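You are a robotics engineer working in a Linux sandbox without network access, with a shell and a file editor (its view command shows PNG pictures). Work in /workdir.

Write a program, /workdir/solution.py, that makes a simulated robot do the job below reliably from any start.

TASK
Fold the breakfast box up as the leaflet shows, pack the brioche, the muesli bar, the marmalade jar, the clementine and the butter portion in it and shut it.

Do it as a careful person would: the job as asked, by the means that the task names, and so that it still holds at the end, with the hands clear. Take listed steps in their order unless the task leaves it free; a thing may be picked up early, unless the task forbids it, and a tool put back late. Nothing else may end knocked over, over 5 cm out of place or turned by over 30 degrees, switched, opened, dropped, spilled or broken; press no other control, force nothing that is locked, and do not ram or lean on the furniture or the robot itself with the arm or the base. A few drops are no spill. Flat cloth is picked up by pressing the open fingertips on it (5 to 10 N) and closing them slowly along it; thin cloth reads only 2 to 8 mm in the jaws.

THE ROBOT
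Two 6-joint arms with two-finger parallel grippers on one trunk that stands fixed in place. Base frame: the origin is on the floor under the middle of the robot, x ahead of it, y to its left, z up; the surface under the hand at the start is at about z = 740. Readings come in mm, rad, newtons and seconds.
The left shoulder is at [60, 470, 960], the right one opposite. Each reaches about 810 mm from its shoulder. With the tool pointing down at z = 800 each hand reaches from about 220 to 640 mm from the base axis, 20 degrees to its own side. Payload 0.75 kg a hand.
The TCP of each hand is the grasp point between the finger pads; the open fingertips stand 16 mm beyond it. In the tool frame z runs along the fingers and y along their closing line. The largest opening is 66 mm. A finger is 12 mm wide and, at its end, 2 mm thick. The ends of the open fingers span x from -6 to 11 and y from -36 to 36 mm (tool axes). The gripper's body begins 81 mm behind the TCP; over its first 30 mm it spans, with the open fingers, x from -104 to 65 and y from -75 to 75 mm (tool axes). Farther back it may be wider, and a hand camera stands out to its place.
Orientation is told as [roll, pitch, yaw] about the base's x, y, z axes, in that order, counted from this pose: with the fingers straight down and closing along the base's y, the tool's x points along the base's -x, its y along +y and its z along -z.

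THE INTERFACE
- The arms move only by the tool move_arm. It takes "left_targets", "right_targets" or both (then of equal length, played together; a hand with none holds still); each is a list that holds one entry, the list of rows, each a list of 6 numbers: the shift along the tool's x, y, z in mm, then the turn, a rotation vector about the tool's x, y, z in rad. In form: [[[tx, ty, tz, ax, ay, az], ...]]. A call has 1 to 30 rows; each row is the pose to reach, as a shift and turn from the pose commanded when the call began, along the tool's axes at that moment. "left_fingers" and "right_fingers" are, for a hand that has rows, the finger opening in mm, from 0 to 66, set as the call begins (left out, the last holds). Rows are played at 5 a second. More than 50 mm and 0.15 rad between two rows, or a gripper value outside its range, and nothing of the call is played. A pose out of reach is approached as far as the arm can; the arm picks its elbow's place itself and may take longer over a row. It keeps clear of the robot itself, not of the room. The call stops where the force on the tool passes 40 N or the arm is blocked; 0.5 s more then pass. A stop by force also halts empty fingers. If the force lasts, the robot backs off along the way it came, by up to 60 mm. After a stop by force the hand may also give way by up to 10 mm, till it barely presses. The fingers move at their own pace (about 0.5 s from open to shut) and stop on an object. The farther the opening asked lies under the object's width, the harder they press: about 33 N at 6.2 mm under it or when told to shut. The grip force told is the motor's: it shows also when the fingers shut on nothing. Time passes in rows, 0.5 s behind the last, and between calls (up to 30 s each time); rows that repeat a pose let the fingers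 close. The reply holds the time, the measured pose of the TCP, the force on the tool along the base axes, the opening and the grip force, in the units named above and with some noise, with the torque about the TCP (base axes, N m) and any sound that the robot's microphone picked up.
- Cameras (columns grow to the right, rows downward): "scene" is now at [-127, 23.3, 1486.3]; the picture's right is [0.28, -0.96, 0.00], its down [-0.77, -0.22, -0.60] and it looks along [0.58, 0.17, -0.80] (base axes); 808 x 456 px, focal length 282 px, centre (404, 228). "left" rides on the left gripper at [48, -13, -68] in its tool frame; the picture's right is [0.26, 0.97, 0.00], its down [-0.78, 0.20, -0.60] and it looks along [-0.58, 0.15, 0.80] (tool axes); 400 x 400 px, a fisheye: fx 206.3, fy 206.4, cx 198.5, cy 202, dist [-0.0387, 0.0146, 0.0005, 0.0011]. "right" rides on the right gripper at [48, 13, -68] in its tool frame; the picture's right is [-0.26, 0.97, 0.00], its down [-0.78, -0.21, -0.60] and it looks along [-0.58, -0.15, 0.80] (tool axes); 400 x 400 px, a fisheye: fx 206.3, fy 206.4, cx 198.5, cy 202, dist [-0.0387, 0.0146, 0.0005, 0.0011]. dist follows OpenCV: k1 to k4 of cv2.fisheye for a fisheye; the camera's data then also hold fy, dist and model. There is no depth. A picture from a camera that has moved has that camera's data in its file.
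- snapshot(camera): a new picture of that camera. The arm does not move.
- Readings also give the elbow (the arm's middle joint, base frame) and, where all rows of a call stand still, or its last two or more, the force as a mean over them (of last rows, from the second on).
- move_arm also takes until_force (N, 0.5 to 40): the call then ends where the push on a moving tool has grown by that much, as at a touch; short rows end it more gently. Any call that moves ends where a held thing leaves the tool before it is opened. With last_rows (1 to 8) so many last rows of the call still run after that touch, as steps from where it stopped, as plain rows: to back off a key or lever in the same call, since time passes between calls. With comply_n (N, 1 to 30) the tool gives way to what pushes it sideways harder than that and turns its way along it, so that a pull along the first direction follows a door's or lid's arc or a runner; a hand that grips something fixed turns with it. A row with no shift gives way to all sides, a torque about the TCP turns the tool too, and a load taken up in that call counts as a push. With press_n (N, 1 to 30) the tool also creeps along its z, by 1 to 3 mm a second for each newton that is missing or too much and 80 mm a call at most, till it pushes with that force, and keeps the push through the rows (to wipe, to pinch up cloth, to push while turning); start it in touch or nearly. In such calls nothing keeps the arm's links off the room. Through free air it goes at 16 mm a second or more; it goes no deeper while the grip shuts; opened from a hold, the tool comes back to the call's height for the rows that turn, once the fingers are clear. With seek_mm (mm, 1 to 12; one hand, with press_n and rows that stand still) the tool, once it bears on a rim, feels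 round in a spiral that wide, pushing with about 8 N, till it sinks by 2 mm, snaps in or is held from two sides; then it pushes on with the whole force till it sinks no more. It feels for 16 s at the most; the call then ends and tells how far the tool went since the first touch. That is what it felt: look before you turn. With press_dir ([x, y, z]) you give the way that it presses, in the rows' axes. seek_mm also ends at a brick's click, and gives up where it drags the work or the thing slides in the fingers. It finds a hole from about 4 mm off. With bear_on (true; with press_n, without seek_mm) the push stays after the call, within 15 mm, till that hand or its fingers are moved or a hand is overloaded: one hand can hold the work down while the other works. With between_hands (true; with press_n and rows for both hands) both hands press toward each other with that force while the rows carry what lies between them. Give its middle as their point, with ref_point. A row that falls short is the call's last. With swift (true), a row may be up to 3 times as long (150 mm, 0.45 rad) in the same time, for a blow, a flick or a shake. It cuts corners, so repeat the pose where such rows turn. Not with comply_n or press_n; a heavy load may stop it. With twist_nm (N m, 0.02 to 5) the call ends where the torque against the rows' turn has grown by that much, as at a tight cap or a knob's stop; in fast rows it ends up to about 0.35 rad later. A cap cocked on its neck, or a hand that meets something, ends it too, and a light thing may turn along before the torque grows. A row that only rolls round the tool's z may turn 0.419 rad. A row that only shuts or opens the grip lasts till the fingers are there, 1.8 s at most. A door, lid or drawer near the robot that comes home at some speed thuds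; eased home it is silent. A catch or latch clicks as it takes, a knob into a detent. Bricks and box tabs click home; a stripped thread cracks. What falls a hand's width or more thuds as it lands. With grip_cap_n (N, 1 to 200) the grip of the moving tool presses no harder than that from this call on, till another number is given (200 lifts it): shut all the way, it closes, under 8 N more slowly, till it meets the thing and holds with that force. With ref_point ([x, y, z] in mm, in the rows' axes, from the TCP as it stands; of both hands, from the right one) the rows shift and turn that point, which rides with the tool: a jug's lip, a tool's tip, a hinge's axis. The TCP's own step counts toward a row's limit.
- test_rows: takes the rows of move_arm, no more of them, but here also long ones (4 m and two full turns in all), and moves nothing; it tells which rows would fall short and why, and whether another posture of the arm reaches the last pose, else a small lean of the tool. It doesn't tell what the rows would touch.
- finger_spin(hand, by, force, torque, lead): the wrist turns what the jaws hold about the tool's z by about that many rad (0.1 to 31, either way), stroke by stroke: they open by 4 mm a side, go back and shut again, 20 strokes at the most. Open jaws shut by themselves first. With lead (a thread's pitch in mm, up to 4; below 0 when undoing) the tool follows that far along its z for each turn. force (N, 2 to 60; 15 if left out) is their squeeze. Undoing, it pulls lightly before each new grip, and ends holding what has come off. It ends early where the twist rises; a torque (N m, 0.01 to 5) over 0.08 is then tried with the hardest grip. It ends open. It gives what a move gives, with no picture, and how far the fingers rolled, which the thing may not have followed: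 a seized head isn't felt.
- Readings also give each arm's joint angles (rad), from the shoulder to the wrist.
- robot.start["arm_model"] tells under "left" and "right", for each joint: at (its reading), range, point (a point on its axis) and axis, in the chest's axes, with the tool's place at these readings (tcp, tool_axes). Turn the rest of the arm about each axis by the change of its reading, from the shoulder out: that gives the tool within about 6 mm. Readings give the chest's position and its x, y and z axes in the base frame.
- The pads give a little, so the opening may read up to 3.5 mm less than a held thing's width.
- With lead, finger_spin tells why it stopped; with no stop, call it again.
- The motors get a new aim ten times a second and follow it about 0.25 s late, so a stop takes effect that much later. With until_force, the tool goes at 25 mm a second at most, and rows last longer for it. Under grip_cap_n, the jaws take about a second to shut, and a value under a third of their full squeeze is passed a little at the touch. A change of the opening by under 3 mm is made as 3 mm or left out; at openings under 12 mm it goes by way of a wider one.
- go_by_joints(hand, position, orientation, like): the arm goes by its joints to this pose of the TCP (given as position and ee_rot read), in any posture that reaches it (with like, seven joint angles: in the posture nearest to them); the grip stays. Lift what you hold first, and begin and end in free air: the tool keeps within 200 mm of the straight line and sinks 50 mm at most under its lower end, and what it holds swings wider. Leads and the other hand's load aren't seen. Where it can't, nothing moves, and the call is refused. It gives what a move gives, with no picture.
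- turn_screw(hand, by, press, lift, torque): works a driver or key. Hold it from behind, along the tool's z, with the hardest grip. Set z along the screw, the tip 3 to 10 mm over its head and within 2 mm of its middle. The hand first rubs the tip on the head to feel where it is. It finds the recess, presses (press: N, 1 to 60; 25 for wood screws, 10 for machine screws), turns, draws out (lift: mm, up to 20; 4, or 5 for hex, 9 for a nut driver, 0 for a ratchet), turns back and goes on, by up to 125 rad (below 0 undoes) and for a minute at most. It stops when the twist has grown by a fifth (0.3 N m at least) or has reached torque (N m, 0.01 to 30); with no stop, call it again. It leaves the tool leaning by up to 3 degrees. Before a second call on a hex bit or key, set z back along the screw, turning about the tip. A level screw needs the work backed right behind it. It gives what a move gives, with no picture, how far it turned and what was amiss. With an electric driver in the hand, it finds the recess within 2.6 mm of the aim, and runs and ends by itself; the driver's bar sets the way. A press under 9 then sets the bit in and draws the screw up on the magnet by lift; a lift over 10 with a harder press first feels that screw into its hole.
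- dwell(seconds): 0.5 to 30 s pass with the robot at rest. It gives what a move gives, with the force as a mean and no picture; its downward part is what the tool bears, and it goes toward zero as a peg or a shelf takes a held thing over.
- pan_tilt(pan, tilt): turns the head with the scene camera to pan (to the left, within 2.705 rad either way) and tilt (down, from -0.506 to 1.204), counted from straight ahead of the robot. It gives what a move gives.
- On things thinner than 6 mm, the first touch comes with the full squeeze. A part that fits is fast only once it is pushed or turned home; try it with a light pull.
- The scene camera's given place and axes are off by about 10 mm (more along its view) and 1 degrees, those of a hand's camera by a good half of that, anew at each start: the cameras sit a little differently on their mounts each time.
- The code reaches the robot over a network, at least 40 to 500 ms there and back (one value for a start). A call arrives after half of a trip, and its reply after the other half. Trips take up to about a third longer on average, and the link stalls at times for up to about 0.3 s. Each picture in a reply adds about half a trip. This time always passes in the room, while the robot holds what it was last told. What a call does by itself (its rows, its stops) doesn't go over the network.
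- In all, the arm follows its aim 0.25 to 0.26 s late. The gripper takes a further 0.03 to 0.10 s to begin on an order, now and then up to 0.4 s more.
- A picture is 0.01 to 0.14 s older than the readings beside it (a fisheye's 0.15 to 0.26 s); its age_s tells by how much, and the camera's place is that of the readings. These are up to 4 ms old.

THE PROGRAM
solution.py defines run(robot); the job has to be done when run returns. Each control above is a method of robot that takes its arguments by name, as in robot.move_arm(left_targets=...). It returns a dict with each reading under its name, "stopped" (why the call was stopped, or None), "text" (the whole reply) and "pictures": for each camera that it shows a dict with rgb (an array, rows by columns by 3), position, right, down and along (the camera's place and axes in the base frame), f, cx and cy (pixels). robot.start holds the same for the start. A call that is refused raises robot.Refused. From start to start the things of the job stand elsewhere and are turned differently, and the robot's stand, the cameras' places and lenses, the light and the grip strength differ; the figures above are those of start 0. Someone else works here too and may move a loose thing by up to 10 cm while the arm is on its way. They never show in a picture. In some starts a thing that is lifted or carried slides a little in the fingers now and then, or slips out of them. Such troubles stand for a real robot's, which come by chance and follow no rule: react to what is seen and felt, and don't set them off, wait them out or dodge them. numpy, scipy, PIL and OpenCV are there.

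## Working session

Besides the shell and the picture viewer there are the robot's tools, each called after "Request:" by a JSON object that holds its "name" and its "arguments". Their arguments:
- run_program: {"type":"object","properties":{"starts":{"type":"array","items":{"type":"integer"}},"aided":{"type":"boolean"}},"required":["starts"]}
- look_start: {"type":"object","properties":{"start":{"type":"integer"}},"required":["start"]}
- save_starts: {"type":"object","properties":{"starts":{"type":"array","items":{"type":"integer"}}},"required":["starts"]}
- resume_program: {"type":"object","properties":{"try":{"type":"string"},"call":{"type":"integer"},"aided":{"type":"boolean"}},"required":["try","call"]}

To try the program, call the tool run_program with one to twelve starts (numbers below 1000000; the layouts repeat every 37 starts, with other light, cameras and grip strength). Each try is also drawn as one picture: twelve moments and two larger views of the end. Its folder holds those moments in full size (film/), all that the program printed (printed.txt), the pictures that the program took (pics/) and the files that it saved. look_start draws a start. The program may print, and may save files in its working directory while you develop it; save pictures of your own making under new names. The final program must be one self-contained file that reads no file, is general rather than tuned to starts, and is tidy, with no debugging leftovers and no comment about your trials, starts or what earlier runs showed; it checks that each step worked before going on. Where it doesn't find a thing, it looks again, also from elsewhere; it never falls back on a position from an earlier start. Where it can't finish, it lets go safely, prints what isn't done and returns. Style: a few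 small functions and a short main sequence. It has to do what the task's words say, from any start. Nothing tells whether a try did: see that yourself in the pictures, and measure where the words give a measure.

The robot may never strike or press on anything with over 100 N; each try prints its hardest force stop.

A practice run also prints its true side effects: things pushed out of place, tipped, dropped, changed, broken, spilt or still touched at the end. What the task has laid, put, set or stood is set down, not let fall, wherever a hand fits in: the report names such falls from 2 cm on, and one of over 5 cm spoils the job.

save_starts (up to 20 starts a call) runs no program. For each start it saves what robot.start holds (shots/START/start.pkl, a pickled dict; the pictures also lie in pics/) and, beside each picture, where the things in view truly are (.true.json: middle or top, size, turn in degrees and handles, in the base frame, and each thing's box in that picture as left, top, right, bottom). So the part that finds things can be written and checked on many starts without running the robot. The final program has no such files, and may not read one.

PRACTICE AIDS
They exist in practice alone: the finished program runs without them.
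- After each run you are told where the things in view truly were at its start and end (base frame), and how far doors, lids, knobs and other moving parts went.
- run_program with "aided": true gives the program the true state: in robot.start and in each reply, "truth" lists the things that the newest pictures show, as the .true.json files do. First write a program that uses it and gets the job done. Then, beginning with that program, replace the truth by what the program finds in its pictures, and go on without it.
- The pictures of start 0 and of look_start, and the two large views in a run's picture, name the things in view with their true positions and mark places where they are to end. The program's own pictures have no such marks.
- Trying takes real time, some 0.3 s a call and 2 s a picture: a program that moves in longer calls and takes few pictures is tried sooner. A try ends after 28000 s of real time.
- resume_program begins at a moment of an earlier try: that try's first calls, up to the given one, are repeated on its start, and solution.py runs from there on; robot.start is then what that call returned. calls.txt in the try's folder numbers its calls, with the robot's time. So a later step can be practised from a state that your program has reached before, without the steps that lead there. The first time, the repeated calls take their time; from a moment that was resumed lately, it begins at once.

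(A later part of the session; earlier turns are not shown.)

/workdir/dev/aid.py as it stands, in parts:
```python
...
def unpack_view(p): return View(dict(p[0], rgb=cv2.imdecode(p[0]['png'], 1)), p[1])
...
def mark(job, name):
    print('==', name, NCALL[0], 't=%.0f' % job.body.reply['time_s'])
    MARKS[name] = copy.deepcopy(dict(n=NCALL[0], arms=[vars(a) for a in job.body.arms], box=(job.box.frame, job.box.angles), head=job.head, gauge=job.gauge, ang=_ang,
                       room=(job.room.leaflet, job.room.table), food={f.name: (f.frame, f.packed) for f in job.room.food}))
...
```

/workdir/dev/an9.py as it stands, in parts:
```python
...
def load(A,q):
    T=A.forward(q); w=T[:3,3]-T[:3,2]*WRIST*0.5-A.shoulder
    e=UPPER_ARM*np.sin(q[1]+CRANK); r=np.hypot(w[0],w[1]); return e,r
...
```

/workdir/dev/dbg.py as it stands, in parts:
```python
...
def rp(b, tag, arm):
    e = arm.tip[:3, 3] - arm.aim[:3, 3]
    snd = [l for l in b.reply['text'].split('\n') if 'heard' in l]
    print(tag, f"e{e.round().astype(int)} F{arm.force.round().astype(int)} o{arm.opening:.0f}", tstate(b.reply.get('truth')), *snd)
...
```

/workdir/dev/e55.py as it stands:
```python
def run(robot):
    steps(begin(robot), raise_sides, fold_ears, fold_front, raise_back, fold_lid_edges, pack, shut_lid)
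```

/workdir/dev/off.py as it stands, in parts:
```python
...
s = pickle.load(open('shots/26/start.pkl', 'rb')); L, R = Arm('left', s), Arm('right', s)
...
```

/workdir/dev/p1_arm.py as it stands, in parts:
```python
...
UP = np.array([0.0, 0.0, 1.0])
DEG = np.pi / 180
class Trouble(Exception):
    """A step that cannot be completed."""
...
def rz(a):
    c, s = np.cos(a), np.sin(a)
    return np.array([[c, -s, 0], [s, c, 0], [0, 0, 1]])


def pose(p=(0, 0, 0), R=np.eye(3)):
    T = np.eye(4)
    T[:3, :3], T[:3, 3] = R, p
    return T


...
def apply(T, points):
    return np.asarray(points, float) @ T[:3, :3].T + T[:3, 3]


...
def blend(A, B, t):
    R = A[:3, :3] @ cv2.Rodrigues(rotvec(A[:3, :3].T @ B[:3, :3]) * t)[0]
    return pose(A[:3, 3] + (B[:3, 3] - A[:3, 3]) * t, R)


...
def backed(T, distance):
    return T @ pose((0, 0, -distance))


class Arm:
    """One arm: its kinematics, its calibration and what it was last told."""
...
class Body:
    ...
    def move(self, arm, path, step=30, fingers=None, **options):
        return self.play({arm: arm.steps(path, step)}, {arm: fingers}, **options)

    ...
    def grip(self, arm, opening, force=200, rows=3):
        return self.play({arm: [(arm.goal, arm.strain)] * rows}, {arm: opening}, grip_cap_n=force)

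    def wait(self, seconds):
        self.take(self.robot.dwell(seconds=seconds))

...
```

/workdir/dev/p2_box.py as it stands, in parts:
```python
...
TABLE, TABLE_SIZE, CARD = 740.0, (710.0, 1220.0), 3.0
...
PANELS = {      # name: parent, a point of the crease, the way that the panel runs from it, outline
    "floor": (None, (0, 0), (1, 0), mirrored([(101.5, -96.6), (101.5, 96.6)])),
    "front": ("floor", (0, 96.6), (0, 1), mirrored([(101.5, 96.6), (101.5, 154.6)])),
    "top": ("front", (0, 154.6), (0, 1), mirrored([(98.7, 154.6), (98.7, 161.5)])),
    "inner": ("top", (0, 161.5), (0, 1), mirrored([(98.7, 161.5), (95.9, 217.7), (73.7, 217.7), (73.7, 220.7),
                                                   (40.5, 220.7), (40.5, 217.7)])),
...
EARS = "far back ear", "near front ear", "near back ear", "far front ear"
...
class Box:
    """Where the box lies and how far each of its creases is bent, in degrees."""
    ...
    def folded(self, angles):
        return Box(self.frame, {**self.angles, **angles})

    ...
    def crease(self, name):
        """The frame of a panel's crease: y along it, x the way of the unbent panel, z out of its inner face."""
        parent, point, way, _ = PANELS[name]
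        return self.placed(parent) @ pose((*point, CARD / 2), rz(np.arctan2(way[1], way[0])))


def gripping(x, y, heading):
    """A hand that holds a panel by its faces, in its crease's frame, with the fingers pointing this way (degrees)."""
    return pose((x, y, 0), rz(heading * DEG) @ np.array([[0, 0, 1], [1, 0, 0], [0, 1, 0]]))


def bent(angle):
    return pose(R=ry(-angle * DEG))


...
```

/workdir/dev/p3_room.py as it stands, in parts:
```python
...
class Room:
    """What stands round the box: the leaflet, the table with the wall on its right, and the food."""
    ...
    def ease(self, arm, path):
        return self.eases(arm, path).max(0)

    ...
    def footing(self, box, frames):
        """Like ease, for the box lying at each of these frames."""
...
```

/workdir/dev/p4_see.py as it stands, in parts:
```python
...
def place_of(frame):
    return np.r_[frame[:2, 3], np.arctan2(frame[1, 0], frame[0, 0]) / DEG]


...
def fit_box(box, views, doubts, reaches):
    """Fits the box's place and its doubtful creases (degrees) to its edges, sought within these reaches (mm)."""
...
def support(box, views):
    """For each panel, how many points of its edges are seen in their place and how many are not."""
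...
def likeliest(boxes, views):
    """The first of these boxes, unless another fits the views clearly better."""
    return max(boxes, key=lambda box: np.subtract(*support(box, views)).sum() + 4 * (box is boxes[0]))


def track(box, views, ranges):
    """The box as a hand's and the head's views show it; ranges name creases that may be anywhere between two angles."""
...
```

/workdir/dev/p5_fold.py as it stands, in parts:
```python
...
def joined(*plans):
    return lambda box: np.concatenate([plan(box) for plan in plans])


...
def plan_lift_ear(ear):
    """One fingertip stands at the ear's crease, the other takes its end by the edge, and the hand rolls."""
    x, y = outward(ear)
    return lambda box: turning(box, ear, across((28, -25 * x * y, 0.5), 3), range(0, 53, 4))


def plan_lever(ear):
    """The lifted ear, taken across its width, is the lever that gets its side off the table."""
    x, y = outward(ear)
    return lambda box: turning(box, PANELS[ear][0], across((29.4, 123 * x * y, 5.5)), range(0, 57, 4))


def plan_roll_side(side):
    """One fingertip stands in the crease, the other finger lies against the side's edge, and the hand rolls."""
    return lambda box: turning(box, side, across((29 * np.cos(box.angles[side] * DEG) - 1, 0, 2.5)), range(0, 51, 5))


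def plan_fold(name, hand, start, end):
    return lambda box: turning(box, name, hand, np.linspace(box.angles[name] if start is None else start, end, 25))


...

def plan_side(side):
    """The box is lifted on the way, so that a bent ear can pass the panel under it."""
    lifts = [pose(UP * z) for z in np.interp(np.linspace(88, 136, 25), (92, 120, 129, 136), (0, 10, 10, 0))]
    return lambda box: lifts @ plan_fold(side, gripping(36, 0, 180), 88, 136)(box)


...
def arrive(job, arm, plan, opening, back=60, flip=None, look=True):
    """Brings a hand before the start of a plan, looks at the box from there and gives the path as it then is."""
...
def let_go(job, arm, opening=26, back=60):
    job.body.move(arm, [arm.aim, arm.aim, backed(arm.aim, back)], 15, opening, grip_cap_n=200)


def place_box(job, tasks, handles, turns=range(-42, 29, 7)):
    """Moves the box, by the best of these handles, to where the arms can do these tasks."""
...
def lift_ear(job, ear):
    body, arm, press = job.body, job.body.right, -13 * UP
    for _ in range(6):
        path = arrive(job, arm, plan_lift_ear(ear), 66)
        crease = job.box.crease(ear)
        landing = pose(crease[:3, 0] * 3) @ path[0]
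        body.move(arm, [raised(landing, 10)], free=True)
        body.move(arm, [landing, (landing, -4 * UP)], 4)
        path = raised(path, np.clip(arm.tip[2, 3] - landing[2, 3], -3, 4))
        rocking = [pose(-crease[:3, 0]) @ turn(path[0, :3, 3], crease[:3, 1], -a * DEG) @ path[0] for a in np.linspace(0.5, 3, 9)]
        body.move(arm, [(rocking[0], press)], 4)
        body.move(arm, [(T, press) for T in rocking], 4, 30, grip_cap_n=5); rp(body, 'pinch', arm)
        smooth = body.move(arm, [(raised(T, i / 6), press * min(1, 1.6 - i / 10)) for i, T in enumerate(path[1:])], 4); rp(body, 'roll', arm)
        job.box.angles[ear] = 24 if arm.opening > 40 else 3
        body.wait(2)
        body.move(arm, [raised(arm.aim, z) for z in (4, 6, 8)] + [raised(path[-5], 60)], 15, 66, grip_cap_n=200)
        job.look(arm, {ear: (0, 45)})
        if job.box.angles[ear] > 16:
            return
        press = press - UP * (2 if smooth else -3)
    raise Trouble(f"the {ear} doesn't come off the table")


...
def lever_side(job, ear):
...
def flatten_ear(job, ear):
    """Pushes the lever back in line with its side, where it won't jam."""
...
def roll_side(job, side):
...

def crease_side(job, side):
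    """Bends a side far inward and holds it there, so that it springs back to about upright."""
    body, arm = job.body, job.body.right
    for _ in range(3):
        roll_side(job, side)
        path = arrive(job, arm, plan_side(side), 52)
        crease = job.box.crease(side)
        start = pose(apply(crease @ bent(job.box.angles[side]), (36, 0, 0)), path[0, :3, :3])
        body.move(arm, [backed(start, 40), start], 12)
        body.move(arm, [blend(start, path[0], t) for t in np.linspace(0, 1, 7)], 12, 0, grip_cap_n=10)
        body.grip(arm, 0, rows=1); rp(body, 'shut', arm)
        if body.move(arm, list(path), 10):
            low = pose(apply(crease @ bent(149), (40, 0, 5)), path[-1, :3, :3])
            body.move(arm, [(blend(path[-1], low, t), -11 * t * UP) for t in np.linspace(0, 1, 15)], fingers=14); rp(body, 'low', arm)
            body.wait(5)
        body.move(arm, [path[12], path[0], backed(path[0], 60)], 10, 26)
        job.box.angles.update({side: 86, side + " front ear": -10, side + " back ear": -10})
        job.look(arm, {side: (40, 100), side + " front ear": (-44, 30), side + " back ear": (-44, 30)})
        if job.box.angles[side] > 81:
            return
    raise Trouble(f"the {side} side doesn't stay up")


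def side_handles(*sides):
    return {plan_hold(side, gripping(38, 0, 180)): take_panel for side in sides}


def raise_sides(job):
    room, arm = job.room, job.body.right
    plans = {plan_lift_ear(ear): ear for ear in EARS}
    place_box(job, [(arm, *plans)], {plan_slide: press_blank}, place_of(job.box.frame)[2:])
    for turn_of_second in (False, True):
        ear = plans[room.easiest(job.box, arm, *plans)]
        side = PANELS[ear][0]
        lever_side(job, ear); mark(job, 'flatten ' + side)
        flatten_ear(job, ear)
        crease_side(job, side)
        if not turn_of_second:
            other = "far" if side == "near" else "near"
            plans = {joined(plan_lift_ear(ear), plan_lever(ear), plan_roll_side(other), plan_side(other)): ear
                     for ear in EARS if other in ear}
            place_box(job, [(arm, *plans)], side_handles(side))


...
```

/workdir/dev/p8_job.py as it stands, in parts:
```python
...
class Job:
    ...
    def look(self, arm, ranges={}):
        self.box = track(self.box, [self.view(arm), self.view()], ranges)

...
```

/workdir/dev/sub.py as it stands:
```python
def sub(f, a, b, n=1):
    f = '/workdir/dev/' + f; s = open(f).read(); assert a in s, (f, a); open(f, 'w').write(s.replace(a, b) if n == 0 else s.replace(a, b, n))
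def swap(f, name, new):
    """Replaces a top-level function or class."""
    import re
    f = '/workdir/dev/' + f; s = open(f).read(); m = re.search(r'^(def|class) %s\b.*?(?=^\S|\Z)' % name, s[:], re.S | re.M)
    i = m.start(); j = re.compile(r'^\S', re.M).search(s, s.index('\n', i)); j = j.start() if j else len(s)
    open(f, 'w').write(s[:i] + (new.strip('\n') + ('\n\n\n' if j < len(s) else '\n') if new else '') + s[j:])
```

```bash
cd /workdir && cat dev/sub.py dev/off.py && python - <<'EOF'
import sys; sys.path.insert(0, 'dev')
from sub import *
f = 'dev/p5_fold.py'
swap(f, 'plan_side', '''def plan_side(side):
    """The box is lifted on the way, so that a bent ear can pass the panel under it."""
    lifts = [pose(UP * z) for z in np.interp(np.linspace(88, 143, 25), (92, 120, 129, 136), (0, 10, 10, 0))]
    return lambda box: lifts @ plan_fold(side, gripping(36, 0, 180), 88, 143)(box)
''')
swap(f, 'crease_side', '''def crease_side(job, side):
    """Bends a side far inward and holds it there, so that it springs back to about upright."""
    body, arm = job.body, job.body.right
    for enough in (81, 79, 75):
        roll_side(job, side)
        path = arrive(job, arm, plan_side(side), 52)
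        start = pose(apply(job.box.crease(side) @ bent(job.box.angles[side]), (36, 0, 0)), path[0, :3, :3])
        body.move(arm, [backed(start, 40), start], 12)
        body.move(arm, [blend(start, path[0], t) for t in np.linspace(0, 1, 7)], 12, 0, grip_cap_n=10)
        body.grip(arm, 0, rows=1); rp(body, 'shut', arm)
        if body.move(arm, [(T, -2 * max(0, i - 20.5) * UP) for i, T in enumerate(path)], 10):
            body.wait(5); rp(body, 'low', arm)
        body.move(arm, list(path[::-2]), 10)
        let_go(job, arm)
        job.box.angles.update({side: 86, side + " front ear": -7, side + " back ear": -7})
        job.look(arm, {side: (40, 100), side + " front ear": (-44, 30), side + " back ear": (-44, 30)})
        if job.box.angles[side] > enough:
            return
    raise Trouble(f"the {side} side doesn't stay up")
''')
EOF
cat > /tmp/t.py <<'EOF'
d = pickle.load(open('runs/104_start4/log.pkl', 'rb')); s = d['marks']['flatten near']
room = Room(*s['room'])
for f in room.food: f.frame, f.packed = s['food'][f.name]; print(f.name, place_of(f.frame))
print(place_of(room.leaflet), place_of(room.table))
e = [e for e in d['log'] if e['n'] == 170][0]; box = Box(*e['got'])
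arm = Arm.__new__(Arm); vars(arm).update(s['arms'][1]); print(arm.offsets * 1000)
frames = np.array([pose((x, y, TABLE), rz(a * DEG)) for x in range(320, 521, 15) for y in range(-340, 61, 20) for a in range(-42, 29, 7)])
foot = room.footing(box, frames); print('foot', foot.max(), (foot > 0).sum())
M = Box(np.eye(4), box.angles)
for ear in EARS:
    if 'far' in ear:
        E = np.array([room.ease(arm, frames[:, None] @ p(M)) for p in (plan_lift_ear(ear), plan_lever(ear), plan_roll_side('far'), plan_side('far'), joined(plan_lift_ear(ear), plan_lever(ear), plan_roll_side('far'), plan_side('far')))])
        for sc in (np.minimum(foot, E[:4].min(0)), np.minimum(foot, E[4])):
            i = sc.argmax(); print(ear, place_of(frames[i]), foot[i].round(1), E[:, i])
EOF
./mk dev/e55.py; OMP_NUM_THREADS=1 python dev/off.py /tmp/t.py
```

```text
def sub(f, a, b, n=1):
    f = '/workdir/dev/' + f; s = open(f).read(); assert a in s, (f, a); open(f, 'w').write(s.replace(a, b) if n == 0 else s.replace(a, b, n))
def swap(f, name, new):
    """Replaces a top-level function or class."""
    import re
    f = '/workdir/dev/' + f; s = open(f).read(); m = re.search(r'^(def|class) %s\b.*?(?=^\S|\Z)' % name, s[:], re.S | re.M)
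    i = m.start(); j = re.compile(r'^\S', re.M).search(s, s.index('\n', i)); j = j.start() if j else len(s)
    open(f, 'w').write(s[:i] + (new.strip('\n') + ('\n\n\n' if j < len(s) else '\n') if new else '') + s[j:])
import sys
exec(open('solution.py').read())
s = pickle.load(open('shots/26/start.pkl', 'rb')); L, R = Arm('left', s), Arm('right', s)
class F: pass
def mkroom(leaf, edge, foody):
    room = Room(pose((leaf, -300, 740)), pose((edge, min(-700, foody - 800), 740)))
    f = F(); f.frame, f.size = pose((420, foody + 30, 760)), np.array([400, 60, 40.]); room.food['x'] = f
    return room
ROOMS = [(690, 225, 100), (545, 225, 0), (600, 225, -40), (720, 280, -100)]
B0 = pose((400, -230, 740), rz(-10 * DEG))
def entry(run, n): return [e for e in pickle.load(open(f'runs/{run}/log.pkl', 'rb'))['log'] if e['n'] == n][0]
def overlay(view, boxes, k=2, crop=None):
    im = cv2.resize(np.asarray(view.lens['rgb']), None, fx=k, fy=k, interpolation=cv2.INTER_CUBIC)
    for b, c in zip(boxes, ((0, 255, 0), (255, 0, 0), (0, 80, 255))):
        P = (view.project(contours(b, view)[2]) + .5) * k - .5
        for p in P: cv2.circle(im, tuple(np.clip(p, -9, 5000).round().astype(int).tolist()), 1, c, -1)
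    if 'dist' not in view.lens:
        x, y = np.clip(P.mean(0).astype(int) - 400, 0, np.array(im.shape[1::-1]) - 800); im = im[y:y + 800, x:x + 800]
    return im
def show(*ims): cv2.imwrite('/tmp/o.png', np.hstack(ims)[..., ::-1])
exec(open(sys.argv[1]).read()) if len(sys.argv) > 1 else exec(sys.stdin.read())
muesli bar [424.1 300.   74.8]
butter portion [548.9 149.8  11.1]
clementine [688.  217.7   0. ]
marmalade jar [597. 289.   0.]
brioche [325.4 203.7  83. ]
[ 680.  -272.2   15.3] [ 235.9 -792.4    1.3]
[ -2.9  -1.7  -1.1  22.7   5.9 -71.6]
foot 3.117079009035418 1670
far back ear [ 410. -280.  -35.] 1.6 [ 1.9  1.6  3.   3.4 -3.1]
far back ear [335.  20. -42.] -0.7 [-1.   1.8  0.2 -0.  -1. ]
far front ear [ 410. -340.  -35.] 1.5 [ 1.5  1.7  2.4  2.7 -3.7]
far front ear [395.   0.  28.] -1.1 [-1.5 -1.5 -1.1 -0.7 -1.5]Traceback (most recent call last):
  File "<stdin>", line 4, in <module>
  File "/workdir/dev/sub.py", line 6, in swap
    f = '/workdir/dev/' + f; s = open(f).read(); m = re.search(r'^(def|class) %s\b.*?(?=^\S|\Z)' % name, s[:], re.S | re.M)
                                 ~~~~^^^
FileNotFoundError: [Errno 2] No such file or directory: '/workdir/dev/dev/p5_fold.py'
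```

```bash
cd /workdir && python - <<'EOF'
import sys; sys.path.insert(0, 'dev')
from sub import *
f = 'p5_fold.py'
swap(f, 'plan_side', '''def plan_side(side):
    """The box is lifted on the way, so that a bent ear can pass the panel under it."""
    lifts = [pose(UP * z) for z in np.interp(np.linspace(88, 143, 25), (92, 120, 129, 136), (0, 10, 10, 0))]
    return lambda box: lifts @ plan_fold(side, gripping(36, 0, 180), 88, 143)(box)
''')
swap(f, 'crease_side', '''def crease_side(job, side):
    """Bends a side far inward and holds it there, so that it springs back to about upright."""
    body, arm = job.body, job.body.right
    for enough in (81, 79, 75):
        roll_side(job, side)
        path = arrive(job, arm, plan_side(side), 52)
        start = pose(apply(job.box.crease(side) @ bent(job.box.angles[side]), (36, 0, 0)), path[0, :3, :3])
        body.move(arm, [backed(start, 40), start], 12)
        body.move(arm, [blend(start, path[0], t) for t in np.linspace(0, 1, 7)], 12, 0, grip_cap_n=10)
        body.grip(arm, 0, rows=1); rp(body, 'shut', arm)
        if body.move(arm, [(T, -2 * max(0, i - 20.5) * UP) for i, T in enumerate(path)], 10):
            body.wait(5); rp(body, 'low', arm)
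        body.move(arm, list(path[::-2]), 10)
        let_go(job, arm)
        job.box.angles.update({side: 86, side + " front ear": -7, side + " back ear": -7})
        job.look(arm, {side: (40, 100), side + " front ear": (-44, 30), side + " back ear": (-44, 30)})
        if job.box.angles[side] > enough:
            return
    raise Trouble(f"the {side} side doesn't stay up")
''')
swap(f, 'joined', '')
swap(f, 'raise_sides', '''def raise_side(job, ears):
    """Raises the side that has the handiest of these ears and tells which it is."""
    ear = max(ears, key=lambda ear: min(1, job.room.ease(job.body.right, plan_lift_ear(ear)(job.box))))
    side = PANELS[ear][0]
    lever_side(job, ear); mark(job, 'flatten ' + side)
    flatten_ear(job, ear)
    crease_side(job, side)
    return side


def raise_sides(job):
    arm = job.body.right
    place_box(job, [(arm, *map(plan_lift_ear, EARS))], {plan_slide: press_blank}, place_of(job.box.frame)[2:])
    first = raise_side(job, EARS)
    second = "far" if first == "near" else "near"
    ears = [ear for ear in EARS if second in ear]
    place_box(job, [(arm, *map(plan_lift_ear, ears)), (arm, *map(plan_lever, ears)), (arm, plan_roll_side(second)),
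                    (arm, plan_side(second))], side_handles(first))
    raise_side(job, ears)
''')
EOF
sed -n 120,150p runs/104_start2/calls.txt | cut -c1-200; grep -n -B3 -A3 '!!' runs/104_start2/log.txt | cut -c1-150 | head -30; grep -hE '^(pinch|roll )' runs/104_start*/log.txt | cut -c1-100
```

```text
120 246.0 s snapshot
121 254.8 s move_arm
122 256.2 s move_arm
123 257.3 s dwell
124 257.4 s snapshot
125 257.5 s snapshot
126 258.8 s move_arm
127 260.2 s move_arm
128 261.2 s move_arm
129 268.3 s move_arm
130 273.9 s move_arm
131 276.5 s dwell
132 278.3 s move_arm
133 279.4 s dwell
134 279.4 s snapshot
135 279.6 s snapshot
136 285.5 s move_arm
137 286.5 s dwell
138 286.6 s snapshot
139 286.7 s snapshot
140 287.9 s move_arm
141 289.3 s move_arm
142 290.3 s move_arm
143 297.6 s move_arm
144 303.2 s move_arm
145 305.8 s dwell
146 307.6 s move_arm
147 308.6 s dwell
148 308.7 s snapshot
149 308.8 s snapshot
150 314.5 s move_arm
25-  look 120 box[400, -175, 742] 13 t0  ERR [-0.  -5.7  0.1] {}
26-frame [ 409. -182.   13.] foot 1.1 [1.0, 1.1] 2s
27-  look 125 box[400, -175, 742] 13 t0 
28:  !! stopped in row 9 (right hand): the force on the tool passed its limit at 46 N (the readings are from after the stop); the commanded pose is no
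29-pinch e[0 0 0] F[1 1 0] o62 box[401, -175, 742] 13 t0 
30-roll e[ 1 -1  1] F[-4 -6 20] o59 box[401, -174, 742] 14 t0 
31-  look 135 box[399, -169, 742] 13 t0 
32-  look 139 box[399, -169, 742] 13 t0 
33:  !! stopped in row 9 (right hand): the force on the tool passed its limit at 44 N (the readings are from after the stop); the commanded pose is no
34-pinch e[0 0 0] F[0 1 5] o65 box[399, -168, 742] 13 t0 
35-roll e[ 2 -1  0] F[-2 -4 18] o58 box[399, -168, 742] 13 t0 
36-  look 149 box[396, -162, 742] 13 t0 far=84 
--
174-pushed e[-1 -1 -6] F[-6 -7  1] o0 box[386, -143, 741] 7 t0 top=87 inner=92 lid=66 
175-tuck e[ 6  4 -1] F[-5  7  2] o20 box[387, -149, 741] 7 t0 flap=92 lid=72 
176-down e[ 5  3 -2] F[1 2 3] o20 box[389, -151, 741] 7 t0 flap=96 lid=74 
177:  !! stopped in row 7 (right hand): the force on the tool passed its limit at 42 N (the readings are from after the stop); the commanded pose is n
178-home e[0 0 0] F[1 2 5] o0 box[395, -144, 741] 8 t0 top=94 inner=86 
179-  look 607 box[395, -143, 741] 8 t0 flap=79 lid=40 nearBE=87  ERR [ 0.7 -0.1 -0.2] {'lid': (85, 40), 'flap': (87, 79)}
180-== end 608 t=1432
pinch e[-2 -1  1] F[-10  -3  24] o60 box[361, -185, 742] -30 t0 farBE=2 
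roll e[1 0 1] F[-10  -5  19] o58 box[362, -185, 742] -30 t0 farBE=52 
pinch e[-4 -2  1] F[-12  -7  31] o59 box[422, -213, 742] 0 t0 nearBE=3 
roll e[-2 -1  0] F[-10  -6  18] o57 box[422, -212, 742] 0 t0 nearBE=52 
pinch e[-1  0  1] F[4 9 9] o63 box[451, -146, 742] -11 t0 nearFE=2 
roll e[ 0 -7 -9] F[0 1 3] o30 box[451, -148, 742] -11 t0 nearFE=10 
pinch e[-1  1  1] F[ 7 11 10] o61 box[450, -150, 742] -10 t0 nearFE=13 
roll e[-1  0  0] F[-2 -2 15] o54 box[450, -153, 742] -10 t0 nearFE=62 
pinch e[ 0 -3  1] F[-7 -4 20] o62 box[338, -170, 742] 1 t0 farBE=2 
roll e[ 2 -1  1] F[-10  -9  15] o58 box[339, -170, 742] 1 t0 farBE=53 
pinch e[0 0 0] F[1 1 0] o62 box[401, -175, 742] 13 t0 
roll e[ 1 -1  1] F[-4 -6 20] o59 box[401, -174, 742] 14 t0 
pinch e[0 0 0] F[0 1 5] o65 box[399, -168, 742] 13 t0 
roll e[ 2 -1  0] F[-2 -4 18] o58 box[399, -168, 742] 13 t0 
pinch e[-1 -2  1] F[-6 -6 34] o61 box[396, -163, 742] 13 t0 nearBE=3 
roll e[0 0 1] F[-7 -6 22] o59 box[396, -162, 742] 13 t0 nearBE=53 
pinch e[1 1 1] F[ 3  7 10] o63 box[460, -165, 742] 11 t0 nearFE=3 
roll e[ 0 -3 -8] F[1 0 2] o30 box[459, -165, 742] 12 t0 nearFE=12 
pinch e[0 0 1] F[ 3  7 11] o60 box[460, -167, 742] 12 t0 nearFE=13 
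roll e[0 0 0] F[-2 -3 15] o56 box[459, -169, 742] 12 t0 nearFE=62 
pinch e[0 0 0] F[ 3  1 15] o58 box[488, -210, 742] 13 t0 
roll e[0 0 0] F[15  4 20] o58 box[488, -210, 742] 13 t0 
pinch e[0 0 0] F[ 3  0 15] o65 box[476, -203, 742] 16 t0 
roll e[0 0 0] F[ 2  1 20] o64 box[476, -206, 742] 17 t0 farBE=20 
pinch e[-2 -2  1] F[-7 -3 14] o61 box[465, -206, 742] 16 t0 farBE=8 
roll e[0 0 0] F[-3 -2  6] o57 box[465, -205, 742] 17 t0 farBE=28 
pinch e[ 1 -1  1] F[ 2  1 12] o57 box[461, -205, 742] 17 t0 farBE=13 
roll e[0 0 0] F[-7 -4  6] o52 box[461, -204, 742] 17 t0 farBE=37 
pinch e[-2 -3  0] F[-6 -3 22] o61 box[338, -303, 742] 1 t0 farBE=2 
roll e[ 1 -2  0] F[-8 -5 14] o57 box[338, -304, 742] 1 t0 farBE=51 
pinch e[-3  0  1] F[-10  -3  27] o61 box[321, -240, 742] -42 t0 farBE=3 
roll e[-2  1  1] F[-11  -3  18] o58 box[321, -240, 742] -42 t0 farBE=53 
pinch e[-1  1  1] F[ 2  5 11] o63 box[408, -334, 742] -1 t0 nearFE=3 
roll e[ 0 -1  0] F[-1 -3 21] o60 box[408, -335, 742] -1 t0 nearFE=54 
```

```bash
cd /workdir && python - <<'EOF'
import sys; sys.path.insert(0, 'dev')
from sub import *
f = 'p5_fold.py'
sub(f, """        body.move(arm, [(T, press) for T in rocking], 4, 30, grip_cap_n=5); rp(body, 'pinch', arm)
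        smooth = body.move(""", """        smooth = body.move(arm, [(T, press) for T in rocking], 4, 30, grip_cap_n=5); rp(body, 'pinch', arm)
        smooth &= body.move(""")
EOF
for s in 0 2 4 6; do echo "### $s"; awk '/^== fold_lid_edges/{p=1} /^== pack/{p=0} /^== shut_lid/{p=1} p{print}' runs/104_start$s/log.txt | grep -v '^over' | cut -c1-150; done; ls runs/104_start2/film runs/104_start2/pics | tail -30 | tr '\n' ' '
```

```text
### 0
== fold_lid_edges 394 t=924
  look 400 box[420, -120, 741] -1 t0 back=31 
  look 408 box[419, -113, 741] -1 t0 
  look 418 box[419, -110, 741] -1 t0 flap=-0 farW=89 
  look 423 box[419, -110, 741] -1 t0 lid=-2 
  look 433 box[418, -111, 741] -1 t0 flap=-3 nearW=88 lid=-3  ERR [-1.4 -0.3  0. ] {'lid': (0, -3)}
  look 438 box[418, -111, 741] -1 t0  ERR [-1.6 -0.6 -0.1] {'lid': (0, -3)}
  look 447 box[418, -111, 741] -1 t0 flap=78 
== shut_lid 582 t=1425
frame [ 392. -138.    7.] foot 3.7 [2.0, 2.3, 3.3] 1s
  look 588 box[391, -137, 741] 7 t0  ERR [ 0.5 -1.  -0.4] {'near': (86, 90)}
pushed e[ 0  0 -4] F[-6 -7  0] o0 box[391, -135, 741] 7 t0 lid=64 
tuck e[ 5  5 -5] F[-4  8  2] o20 box[391, -135, 741] 7 t0 flap=112 lid=70 
down e[ 2  3 -4] F[0 1 3] o20 box[391, -136, 741] 7 t0 flap=106 lid=81 
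home e[-1 -3 -4] F[-1 -2 10] o0 box[391, -136, 741] 7 t0 lid=94 flap=86 
  look 601 box[391, -136, 741] 7 t0  ERR [ 0.7 -3.2 -0.2] {}
== end 602 t=1487
### 2
== fold_lid_edges 398 t=880
  look 404 box[414, -123, 741] -1 t0 back=32 
  look 412 box[414, -125, 741] 0 t0  ERR [-0.4  5.6 -0.6] {}
  look 422 box[414, -122, 741] -1 t0 flap=1 farW=89 lid=-2  ERR [-0.  -1.8 -0.1] {'far': (93, 90)}
  look 427 box[414, -122, 741] -1 t0  ERR [-4.4  0.3 -0. ] {}
  look 437 box[412, -123, 741] -1 t0 flap=-3 nearW=89  ERR [-2.6  0.5 -0.3] {'far': (93, 90)}
  look 442 box[412, -122, 741] -1 t0 lid=-3  ERR [-2.5 -0.8 -0.6] {'far': (93, 90), 'lid': (0, -3)}
  look 451 box[412, -122, 741] -1 t0 flap=79 
== shut_lid 587 t=1371
frame [ 395. -142.    7.] foot 2.2 [1.9, 2.5, 3.3] 1s
  look 593 box[386, -143, 741] 7 t0 
pushed e[-1 -1 -6] F[-6 -7  1] o0 box[386, -143, 741] 7 t0 top=87 inner=92 lid=66 
tuck e[ 6  4 -1] F[-5  7  2] o20 box[387, -149, 741] 7 t0 flap=92 lid=72 
down e[ 5  3 -2] F[1 2 3] o20 box[389, -151, 741] 7 t0 flap=96 lid=74 
  !! stopped in row 7 (right hand): the force on the tool passed its limit at 42 N (the readings are from after the stop); the commanded pose is now t
home e[0 0 0] F[1 2 5] o0 box[395, -144, 741] 8 t0 top=94 inner=86 
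  look 607 box[395, -143, 741] 8 t0 flap=79 lid=40 nearBE=87  ERR [ 0.7 -0.1 -0.2] {'lid': (85, 40), 'flap': (87, 79)}
== end 608 t=1432
### 4
== fold_lid_edges 471 t=1138
  look 477 box[425, -123, 741] -1 t0 back=31  ERR [1.  1.8 0.4] {'near back ear': (83, 86)}
  look 485 box[424, -119, 741] -1 t0 lid=-2  ERR [1.2 0.6 0.5] {'near back ear': (83, 86)}
  look 495 box[423, -118, 741] -1 t0 flap=-5 farW=87 lid=-3  ERR [ 3.1 -2.  -0.1] {'flap': (0, -5), 'far': (93, 89)}
  look 500 box[423, -118, 741] -1 t0  ERR [ 0.9 -1.8 -0.1] {'flap': (0, -5), 'near back ear': (83, 86)}
  look 510 box[422, -118, 741] -1 t0 flap=-6 nearW=89  ERR [ 2.  -1.9 -0.4] {'flap': (0, -6)}
  look 515 box[422, -118, 741] -1 t0 lid=-2  ERR [ 0.5 -2.4 -0.5] {'flap': (0, -6), 'near back ear': (83, 86)}
  look 524 box[422, -118, 741] -1 t0 flap=79  ERR [ 1.1 -0.2 -0.3] {'near back ear': (83, 86)}
== shut_lid 692 t=1804
frame [ 395. -140.    7.] foot 2.1 [1.9, 2.1, 3.3] 1s
  look 698 box[397, -145, 741] 7 t0  ERR [-0.5  4.3 -0.3] {}
pushed e[-1  0 -6] F[-6 -7  0] o0 box[397, -138, 741] 7 t0 lid=65 back=90 
tuck e[ 6  4 -2] F[-4  7  2] o20 box[398, -145, 741] 7 t0 flap=96 lid=72 
down e[3 0 0] F[ 1 -1  2] o20 box[398, -148, 741] 7 t0 flap=93 lid=83 
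home e[-1 -2 -5] F[ 2  3 15] o0 box[398, -148, 741] 7 t0 lid=94 flap=86 
  look 712 box[398, -148, 741] 7 t0 back=89  ERR [ 0.3 -3.2  0. ] {'lid': (90, 93), 'near': (86, 90)}
== end 713 t=1872
### 6
== fold_lid_edges 404 t=899
  look 410 box[408, -157, 741] -1 t0 back=31  ERR [ 0.7 -0.6 -0.3] {'near back ear': (83, 86)}
  look 418 box[407, -155, 741] -2 t0  ERR [ 0.5 -0.1  0.3] {'near back ear': (83, 86)}
  look 428 box[408, -153, 741] -2 t0 flap=-2 farW=86 lid=-2 
  look 433 box[408, -153, 741] -2 t0  ERR [-0.8 -1.2 -0.1] {'near back ear': (83, 86)}
  look 443 box[406, -154, 741] -2 t0 flap=-1 nearW=87 lid=-2 
  look 448 box[406, -154, 741] -2 t0  ERR [ 0.  -0.8  0.2] {'near back ear': (83, 86)}
  look 457 box[406, -154, 741] -2 t0 flap=78 
== shut_lid 598 t=1431
frame [ 394. -160.   -0.] foot 2.4 [2.5, 2.3, 3.4] 0s
  look 603 box[392, -158, 741] 0 t0  ERR [-2.2 -4.1 -0.3] {'near back ear': (83, 86), 'near': (86, 89)}
pushed e[-1  1 -4] F[-7 -6  1] o0 box[392, -160, 741] 0 t0 lid=65 
tuck e[ 9  8 -5] F[-4 10  2] o20 box[392, -160, 741] 0 t0 flap=117 
down e[ 5  4 -4] F[1 2 2] o20 box[392, -160, 741] 0 t0 flap=112 lid=82 farW=88 
home e[-1 -2 -4] F[ 0  0 15] o0 box[392, -160, 741] 0 t0 lid=93 flap=87 far=90 
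  look 616 box[392, -160, 741] 0 t0 back=89  ERR [ 1.1 -3.5 -0.2] {'lid': (79, 93), 'near': (83, 90)}
== end 617 t=1488
578_right.json 578_right.png 586_right.json 586_right.png 587_scene.json 587_scene.png 591_scene.json 591_scene.png 592_scene.json 592_scene.png 596_left.json 596_left.png 605_scene.json 605_scene.png 606_scene.json 606_scene.png 609_right.json 609_right.png 615_right.json 615_right.png 616_scene.json 616_scene.png 624_left.json 624_left.png 625_scene.json 625_scene.png 638_left.json 638_left.png 639_scene.json 639_scene.png 
```

```bash
cd /workdir && for s in 0 2 4 6; do echo "### $s"; awk '/^== fold_front/{p=1} /^== raise_back/{p=0} p{print}' runs/104_start$s/log.txt | grep -E '^(bear|  !!|borne|o13|gone|out|  look)' | sed -E 's/box\[[^]]*\] -?[0-9]+ t[0-9]//; s/out \[.*box/box/; s/\(right hand.*limit//; s/\(the read.*//' | cut -c1-150 | tail -17; done; sed -n '/^def track/,/^def find_food/p' dev/p4_see.py
```

```text
### 0
bear 8 e[-2 -1 -1] F[ 3  3 16] o10  
bear 20 e[-2 -2 -1] F[10 10 26] o10  top=63 inner=117 
bear 23 e[-2 -2 -2] F[ 8  8 29] o10  top=71 inner=109 
bear 25 e[-2 -2 -2] F[-1  0 28] o10  top=74 inner=107 
bear 29 e[-3 -4 -5] F[-1 -2 30] o10  top=82 inner=99  heard: click, click
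borne box [-4. -3.] f90 t82 i99 f89 fFE90 n89 nFE90 heard: click, click
o13 box [-4. -3.] f90 t89 i91 f89 fFE90 n89 nFE90
out box [-4. -3.] f90 t90 i90 f89 fFE90 n89 nFE90
bear 8 e[-1 -2 -1] F[-6 -6 -1] o10  top=89 inner=90 
bear 25 e[-2 -4 -6] F[ 4  5 28] o10  
bear 29 e[-2 -4 -6] F[-6 -3 30] o10  top=93 inner=88 
  !! stopped in row 2  at 40 N 
bear 31 e[0 0 0] F[-7 -7  3] o10  far=90 near=90 
  !! stopped in row 4  at 55 N 
bear 48 e[0 0 0] F[-5 -6  2] o10  
gone box [-4. -3.] f90 t93 i86 f90 fFE90 n90 nFE90
  look 367  
### 2
  look 330  
  look 352  nearFE=90 inner=114 front=90 top=66 farFE=90 near=88 far=88 
bear 8 e[ 0 -2  1] F[-4 -3 17] o10  
bear 19 e[-1 -3  0] F[-6 -6 24] o10  inner=105 top=76 
bear 25 e[-1 -3 -1] F[ 8  8 37] o10  inner=98 top=82  heard: click, click
bear 22 e[ 0 -3 -1] F[-7 -6 14] o10  
bear 34 e[ 0 -4 -1] F[-11 -12  35] o10  inner=96 top=85 
borne box [-2. -3.] f90 t85 i96 f89 fFE90 n89 nFE90
o13 box [-2. -3.] f90 t93 i87 f90 fFE90 n90 nFE90
out box [-2. -3.] f90 t94 i86 f90 fFE90 n90 nFE90
bear 8 e[ 0 -2 -2] F[-5 -6 -1] o10  top=94 inner=86 
bear 26 e[ 0 -3 -2] F[-5 -5 28] o10  far=90 near=90 
bear 30 e[ 0 -3 -2] F[ 8  8 39] o10  
bear 26 e[ 0 -3 -2] F[ 8  8 18] o10  
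bear 34 e[ 0 -3 -2] F[-4 -3 38] o10  
gone box [-2. -3.] f90 t94 i86 f90 fFE91 n90 nFE91
  look 371   ERR [ 1.5  0.8 -0.1] {'near': (86, 90)}
### 4
  look 426  nearFE=90 inner=120 front=90 top=60 farFE=90 near=88 far=88 
bear 8 e[-2  1  1] F[-1 -1 13] o10  
bear 22 e[-2  1  0] F[13  9 29] o10  inner=113 top=67 
bear 23 e[-2  1 -1] F[ 8  5 30] o10  inner=109 top=71 
bear 25 e[-3  0 -1] F[-7 -5 26] o10  inner=106 top=75 
bear 29 e[-3  0 -2] F[12  8 34] o10  inner=101 top=79 
borne box [0. 0.] f90 t79 i101 f89 fFE90 n89 nFE90
o13 box [0. 0.] f90 t90 i90 f89 fFE90 n89 nFE90 heard: click, click
out box [0. 0.] f90 t92 i89 f89 fFE90 n90 nFE90
bear 8 e[-3  0 -2] F[-3 -2  0] o10  top=90 inner=89 far=90 near=90 
bear 29 e[-3 -1 -4] F[ 8  6 29] o10  
bear 32 e[-3 -1 -4] F[11  8 34] o10  
bear 30 e[-3 -1 -4] F[-3 -2 18] o10  
  !! stopped in row 2  at 42 N 
bear 41 e[0 0 0] F[-8 -5  0] o10  
gone box [0. 0.] f90 t91 i89 f90 fFE90 n90 nFE90
  look 445  
### 6
  look 359  nearFE=90 inner=120 front=90 top=60 farFE=90 near=88 far=88 
bear 8 e[-1  0 -1] F[-6 -4 14] o8  
bear 20 e[-1  0 -1] F[-6 -4 24] o8  inner=117 top=62 
bear 27 e[-1 -1 -1] F[-6 -3 28] o8  inner=112 top=68 
bear 30 e[-1 -1 -2] F[ 9  7 36] o8  inner=107 top=73 
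bear 28 e[-1 -1 -2] F[-3 -1 17] o8  inner=105 top=75 
borne box [-3.  1.] f90 t75 i105 f89 fFE90 n88 nFE90
o13 box [-3.  1.] f90 t79 i100 f89 fFE90 n89 nFE90 heard: click, click
out box [-3.  1.] f90 t79 i100 f89 fFE90 n89 nFE90
bear 8 e[-1  0 -2] F[4 4 0] o8  top=79 inner=100 
bear 28 e[ 0 -1 -3] F[ 7  6 30] o8  top=81 inner=98 
bear 30 e[ 0 -1 -4] F[14  9 36] o8  top=89 inner=91 
bear 26 e[-1 -2 -4] F[ 6  2 13] o8  
  !! stopped in row 2  at 51 N 
bear 39 e[0 0 0] F[-5 -4  0] o8  inner=89 near=89 
gone box [-3.  1.] f90 t90 i89 f89 fFE90 n89 nFE90
  look 378  
def track(box, views, ranges):
    """The box as a hand's and the head's views show it; ranges name creases that may be anywhere between two angles."""
    fits = []
    for span in (0, 54, 135):
        fits.append(fit_box(shift_box(box, views[-1:], span), views[-1:], {}, (12, 6, 3)))
        seen, missed = support(fits[-1], views[-1:])
        if seen.sum() > max(150, 6 * missed.sum()):
            break
    box, doubts = likeliest(fits, views), {name: 1 for name in ("far", "near", "back") if box.angles[name] > 10}
    for name, (low, high) in ranges.items():
        box = likeliest([box] + [box.folded({name: angle}) for angle in np.arange(low, high, 4)], views)
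        if low <= box.angles[name] <= high:
            doubts[name] = 10
    return fit_box(box, views, doubts, (6, 3, 2))


def likeness(view, colours):
    """How much each pixel looks like one of these colours, from 0 to 1."""
    table = sample(view.tone, view.project(grid(range(290, 700, 12), range(-200, 400, 12), [TABLE])))
    red, green, blue = np.moveaxis(view.tone - np.median(table[table[:, 2] >= np.percentile(table[:, 2], 90) - 0.25], 0), -1, 0)
    ratios = ((red - green) + 1j * (green - blue))[..., None] / np.array(colours)
    alike = np.interp(np.abs(ratios), (0.3, 0.7, 1.5, 2.6), (0, 1, 1, 0)) * np.exp(-(ratios.imag * np.abs(colours) / 0.11) ** 2)
    return (alike * (ratios.real > 0)).max(-1).astype(np.float32) * (view.rgb.max(-1) > 60)


def find_food(food, view, vacant, middle, span):
```

```bash
cd /workdir && sed -n '/^def contours/,/^def track/p' dev/p4_see.py | head -150; cat > /tmp/t.py <<'EOF'
for r in (0, 2, 4, 6):
    d = pickle.load(open(f'runs/104_start{r}/log.pkl', 'rb')); e = d['log'][-1]; views = [unpack_view(v) for v in e['views']]
    box = Box(*e['pred']); out = []
    for a in ((88, 93, 87), (88, 85, 87), (88, 77, 90), (44, 40, 79), (50, 45, 79), (38, 35, 79)):
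        b = box.folded(dict(zip(('back', 'lid', 'flap'), a))); b = track(b, views[-1:], {})
        s, m = support(b, views[-1:]); out.append((a[1], int(s.sum()), int(m.sum())))
    print(r, out)
EOF
./mk dev/e55.py; OMP_NUM_THREADS=1 python dev/off.py /tmp/t.py
```

```text
def contours(box, view):
    """The box's edges as a view shows them: panels, places in these, places, ways out, and which have no card behind."""
    frames, eye = box.frames(), view.frame[:3, 3]
    own = frames[RIM_PANEL]
    outs = unit(np.cross(carried(own, RIM_POINT) - eye, carried(own, RIM_ALONG, 0)))
    outs *= np.sign((outs * carried(own, RIM_OUT, 0)).sum(1, keepdims=True))
    local = RIM_POINT + UP * CARD / 2 * np.sign((outs * own[:, :3, 2]).sum(1, keepdims=True))
    points = carried(own, local)
    distance = np.linalg.norm(points - eye, axis=1, keepdims=True)
    beside = np.concatenate([points + outs * d for d in (0.5, 4.5, 4.5 + 2 * distance / view.lens["f"])])
    depth = (first_hit(frames, eye, beside).reshape(3, -1).min(0) - 1) * distance[:, 0]
    free = depth > 20
    return RIM_PANEL[free], local[free], points[free], outs[free], np.isinf(depth[free])


def match_card(view, box, reach):
    """Finds the box's edges within so many pixels of where they should be; also gives the panels of those it misses."""
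    panels, local, points, outs, outermost = contours(box, view)
    pixels, colours, normals = view.profiles(points, outs, reach)
    total, blue = colours.sum(-1), colours[..., 2]
    brown = (colours[..., 0] - blue) / (total + 10)
    fitting = np.where(outermost[:, None], brown[:, :-16] - brown[:, 16:] > 0.06, np.minimum(brown[:, :-16], brown[:, 16:]) > 0.11)
    found, clear = strongest((blue[:, 12:-4] - blue[:, 4:-12]) * fitting * (total[:, 16:] > 120), pixels, 6)
    hidden = ((total < 230) & (brown < 0.11)).any(1)
    return panels[clear], local[clear], found[clear], normals[clear], panels[~clear & ~hidden & outermost]


def misfit(view, frame, points, found, normals):
    return ((view.project(points, frame) - found) * normals).sum(1)


def solve(errors, x, spreads, scale):
    """Robust least squares in pixels; each parameter is expected within its spread of 0."""
    for _ in range(4):
        r = errors(x)
        J = np.array([(errors(x + d) - r) * 100 for d in np.eye(len(x)) / 100]).T
        weights = 1 / (scale ** 2 + r ** 2)
        x = x - np.linalg.solve(J.T * weights @ J + np.diag(spreads ** -2.0), J.T * weights @ r + x / spreads ** 2)
    return x


def find_blank(view):
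    """The frame of the flat blank in a view of the whole table, and how well it stands out."""
    *_, points, outs, _ = contours(Box(np.eye(4)), View(view.lens, pose((0, 0, 800))))
    brown = cv2.GaussianBlur(view.brown, (0, 0), 2)

    def score(places):
        inner, outer = (sample(brown, view.project(spread(places, (points + d * outs)[::6]))) for d in (-14, 14))
        return np.clip(inner - outer, -0.3, 0.3).mean(1)
    place, best = search(score, (430, -120, 0), (250, 450, 180), (22, 22, 6))
    return lying(place), best


def find_leaflet(view):
    """The frame at the foot of the leaflet, from its ten brown drawings."""
    def on_sheet(*rows):
        return np.array([(s * 0.5, y, s * 0.866) for s, ys in rows for y in ys])
    columns = (-154, -51, 51, 154)
    drawings = on_sheet((50, (-120, -102, -84, 84, 102, 120)), (146, columns), (233, columns))
    gaps = on_sheet((50, (-185, -20, 20, 185)), (100, columns), (192, columns), (280, columns))
    brown = cv2.GaussianBlur(view.brown, (0, 0), 2)

    def score(places):
        inner, outer = (sample(brown, view.project(spread(places, points))) for points in (drawings, gaps))
        paper = np.median(outer, 1, keepdims=True)
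        return np.minimum(inner - paper, 0.4).mean(1) - np.abs(outer - paper).mean(1)
    return lying(search(score, (700, -150, 0), (250, 600, 30), (20, 20, 6))[0])


def find_table(view):
    """The frame at the near right corner of the table."""
    depth, width = TABLE_SIZE
    sides = [((150, width, 0), (depth - 30, width, 0), (0, 1, 0)), ((150, 0, 0), (depth - 30, 0, 0), (0, -1, 0)),
             ((depth, 30, 0), (depth, width - 30, 0), (1.5, 0, 0))]
    tone = cv2.GaussianBlur(view.tone, (0, 0), 1.5)

    def score(places):
        inner, outer = (sample(tone, view.project(spread(places, np.concatenate(
            [np.linspace(a, b, 16) + d * np.array(out) for a, b, out in sides])))) for d in (-14, 10))
        return np.sqrt(np.minimum(np.abs(inner - outer).max(-1), 0.4)).mean(1)
    return lying(search(score, (200, -850, 0), (170, 350, 16), (17, 14, 2))[0])


def find_mount(arm, shots):
    """Roughly how far a hand's camera sits off its place, from the fingers in its pictures."""
    def score(shifts):
        total, mount = 0, MOUNTS[arm.name]
        for view, _, opening in shots:
            points, along = finger_points(opening)
            outs = unit(np.cross(along, points - mount[:3, 3]))
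            inner, outer = (sample(view.tone, view.project(points + d * outs - shifts[:, None], mount)) for d in (-1, 1))
            total = total + np.clip((outer - inner).mean(-1), -0.5, 0.6).mean(1)
        return total
    return search(score, (0, 0, 0), (15, 15, 15), (1.5, 1.5, 1.5), 2)[0]


def calibrate(scene, blank, shots):
    """Fits the blank, the head camera and each arm's joint offsets and camera to the outlines of card and fingers."""
    given = scene.frame

    def adopt(x):
        scene.frame = given @ nudge(x[3:9])
        for arm, part in zip(shots, x[9:].reshape(-1, 12)):
            arm.offsets, mount = part[:6] / 200, MOUNTS[arm.name]
            arm.mount = pose(mount[:3, 3] + part[6:9], nudge(part[6:])[:3, :3] @ mount[:3, :3])
            for view, q, _ in shots[arm]:
                view.frame = arm.forward(q + arm.offsets) @ arm.mount
        return Box(lying(place_of(blank) + x[:3]))

    def errors(x):
        frame = adopt(x).frame
        return np.concatenate([misfit(view, None, apply(frame, local), *rest) for view, (_, local, *rest, _) in cards] +
                              [misfit(view, arm.mount, *match) for arm, view, match in fingers])

    views = [scene] + [shot[0] for arm in shots for shot in shots[arm]]
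    x = np.concatenate([np.zeros(9)] + [np.r_[np.zeros(6), find_mount(arm, shots[arm]), 0, 0, 0] for arm in shots])
    spreads = np.array([20, 20, 2, 10, 10, 15, 3, 3, 3] + [4, 3, 3, 9, 9, 9, 5, 5, 5, 1.5, 1.5, 1.5] * len(shots))
    for reach in (45, 35, 25, 16, 10, 6, 4, 3, 3):
        box = adopt(x)
        cards = [(view, match_card(view, box, min(reach, 8) if view is scene else reach)) for view in views]
        fingers = [(arm, view, match_fingers(view, arm.mount, opening, min(reach - 1, 6)))
                   for arm in shots for view, _, opening in shots[arm]]
        x = solve(errors, x, spreads, reach / 6)
    box = adopt(x)
    return box, [(np.abs(misfit(view, None, apply(box.frame, local), *rest)) < 1).sum() for view, (_, local, *rest, _) in cards]


def shift_box(box, views, span):
    """The box moved, within this span, to where its outline stands out best."""
    rims = []
    for view in views:
        *_, points, outs, outermost = contours(box, view)
        rims.append([apply(inv(box.frame), (points + d * outs)[outermost][::5]) for d in (-7, 7)])

    def score(places):
        total = 0
        for view, rim in zip(views, rims):
            inner, outer = (view.project(spread(places, points)) for points in rim)
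            step = np.clip(sample(view.brown, inner) - sample(view.brown, outer), -0.3, 0.3)
            total = total + (step * (sample(view.rgb[..., 2], outer) > 70)).sum(1)
        return total
    return Box(lying(search(score, place_of(box.frame), (span, span, span / 4), (9, 9, 3), 2)[0]), box.angles)


def fit_box(box, views, doubts, reaches):
    """Fits the box's place and its doubtful creases (degrees) to its edges, sought within these reaches (mm)."""
    def model(x):
        return Box(lying(place_of(box.frame) + x[:3]), box.angles).folded({n: box.angles[n] + d for n, d in zip(doubts, x[6:])})

    def errors(x):
0 [(93, 220, 0), (85, 285, 1), (77, 254, 50), (40, 240, 206), (45, 248, 192), (35, 246, 196)]
2 [(93, 174, 40), (85, 211, 78), (77, 177, 120), (40, 457, 13), (45, 285, 158), (35, 308, 134)]
4 [(93, 222, 1), (85, 285, 3), (77, 257, 46), (40, 248, 195), (45, 234, 204), (35, 237, 205)]
6 [(93, 217, 1), (85, 287, 13), (77, 248, 56), (40, 251, 229), (45, 249, 227), (35, 250, 231)]
```

```bash
cd /workdir && sed -n '/^def fit_box/,/^def track/p' dev/p4_see.py | tail -n +6; cat > /tmp/t.py <<'EOF'
for r in (0, 2, 4, 6):
    d = pickle.load(open(f'runs/104_start{r}/log.pkl', 'rb')); e = d['log'][-1]; views = [unpack_view(v) for v in e['views']]
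    t = time.time()
    box = fit_box(Box(*e['pred']), views[-1:], {}, (12, 6, 3))
    lids = [(88, a, 87) for a in (92, 76)] + [(b, l, 79) for b in range(30, 64, 3) for l in range(28, 64, 3)]
    b = likeliest([box.folded(dict(zip(('back', 'lid', 'flap'), a))) for a in lids], views[-1:])
    b2 = track(b, views, {'back': (20, 70), 'lid': (20, 70)} if b.angles['lid'] < 70 else {})
    print(r, place_of(box.frame) - place_of(e['true'][0]), b.angles['back'], b.angles['lid'], place_of(b2.frame) - place_of(e['true'][0]), b2.angles['back'], b2.angles['lid'], time.time() - t)
EOF
OMP_NUM_THREADS=1 python dev/off.py /tmp/t.py
```

```text
    def errors(x):
        frames = model(x).frames()
        return np.concatenate([misfit(view, pose(x[3:6] * view.distant) @ view.frame, carried(frames[panels], local), found, normals)
                               / (1 + view.distant) for view, (panels, local, found, normals, _) in zip(views, matches)])

    x = np.zeros(6 + len(doubts))
    for reach in reaches:
        matches = [match_card(view, model(x), max(3, reach * (0.35 if view.distant else 1.3))) for view in views]
        x = solve(errors, x, np.array([20, 20, 5, 1, 1, 1, *doubts.values()], float), max(0.5, reach / 6))
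    return model(x)


def support(box, views):
    """For each panel, how many points of its edges are seen in their place and how many are not."""
    seen, missed, frames = np.zeros(len(PANELS)), np.zeros(len(PANELS)), box.frames()
    for view in views:
        panels, local, found, normals, others = match_card(view, box, 3)
        close = np.exp(-(misfit(view, None, carried(frames[panels], local), found, normals) / 3) ** 2)
        np.add.at(seen, panels, close)
        np.add.at(missed, others, 1)
    return seen, missed


def likeliest(boxes, views):
    """The first of these boxes, unless another fits the views clearly better."""
    return max(boxes, key=lambda box: np.subtract(*support(box, views)).sum() + 4 * (box is boxes[0]))


def track(box, views, ranges):
0 [ 0.3 -0.6  0.1] 88 92 [ 1.9 -3.1 -0.3] 85.90890361464042 92 1.5288591384887695
2 [ 0.6  0.8 -0. ] 48 34 [ 0.6 -0.  -0.5] 45.757355572484286 37.66204273419924 2.061939239501953
4 [0.2 1.  0.4] 88 92 [ 1.1 -3.   0. ] 86.71959264565183 92 1.5496630668640137
6 [ 0.5  0.7 -0.1] 88 92 [ 1.7 -3.5 -0.2] 88.26805360642336 92 1.6295192241668701
```

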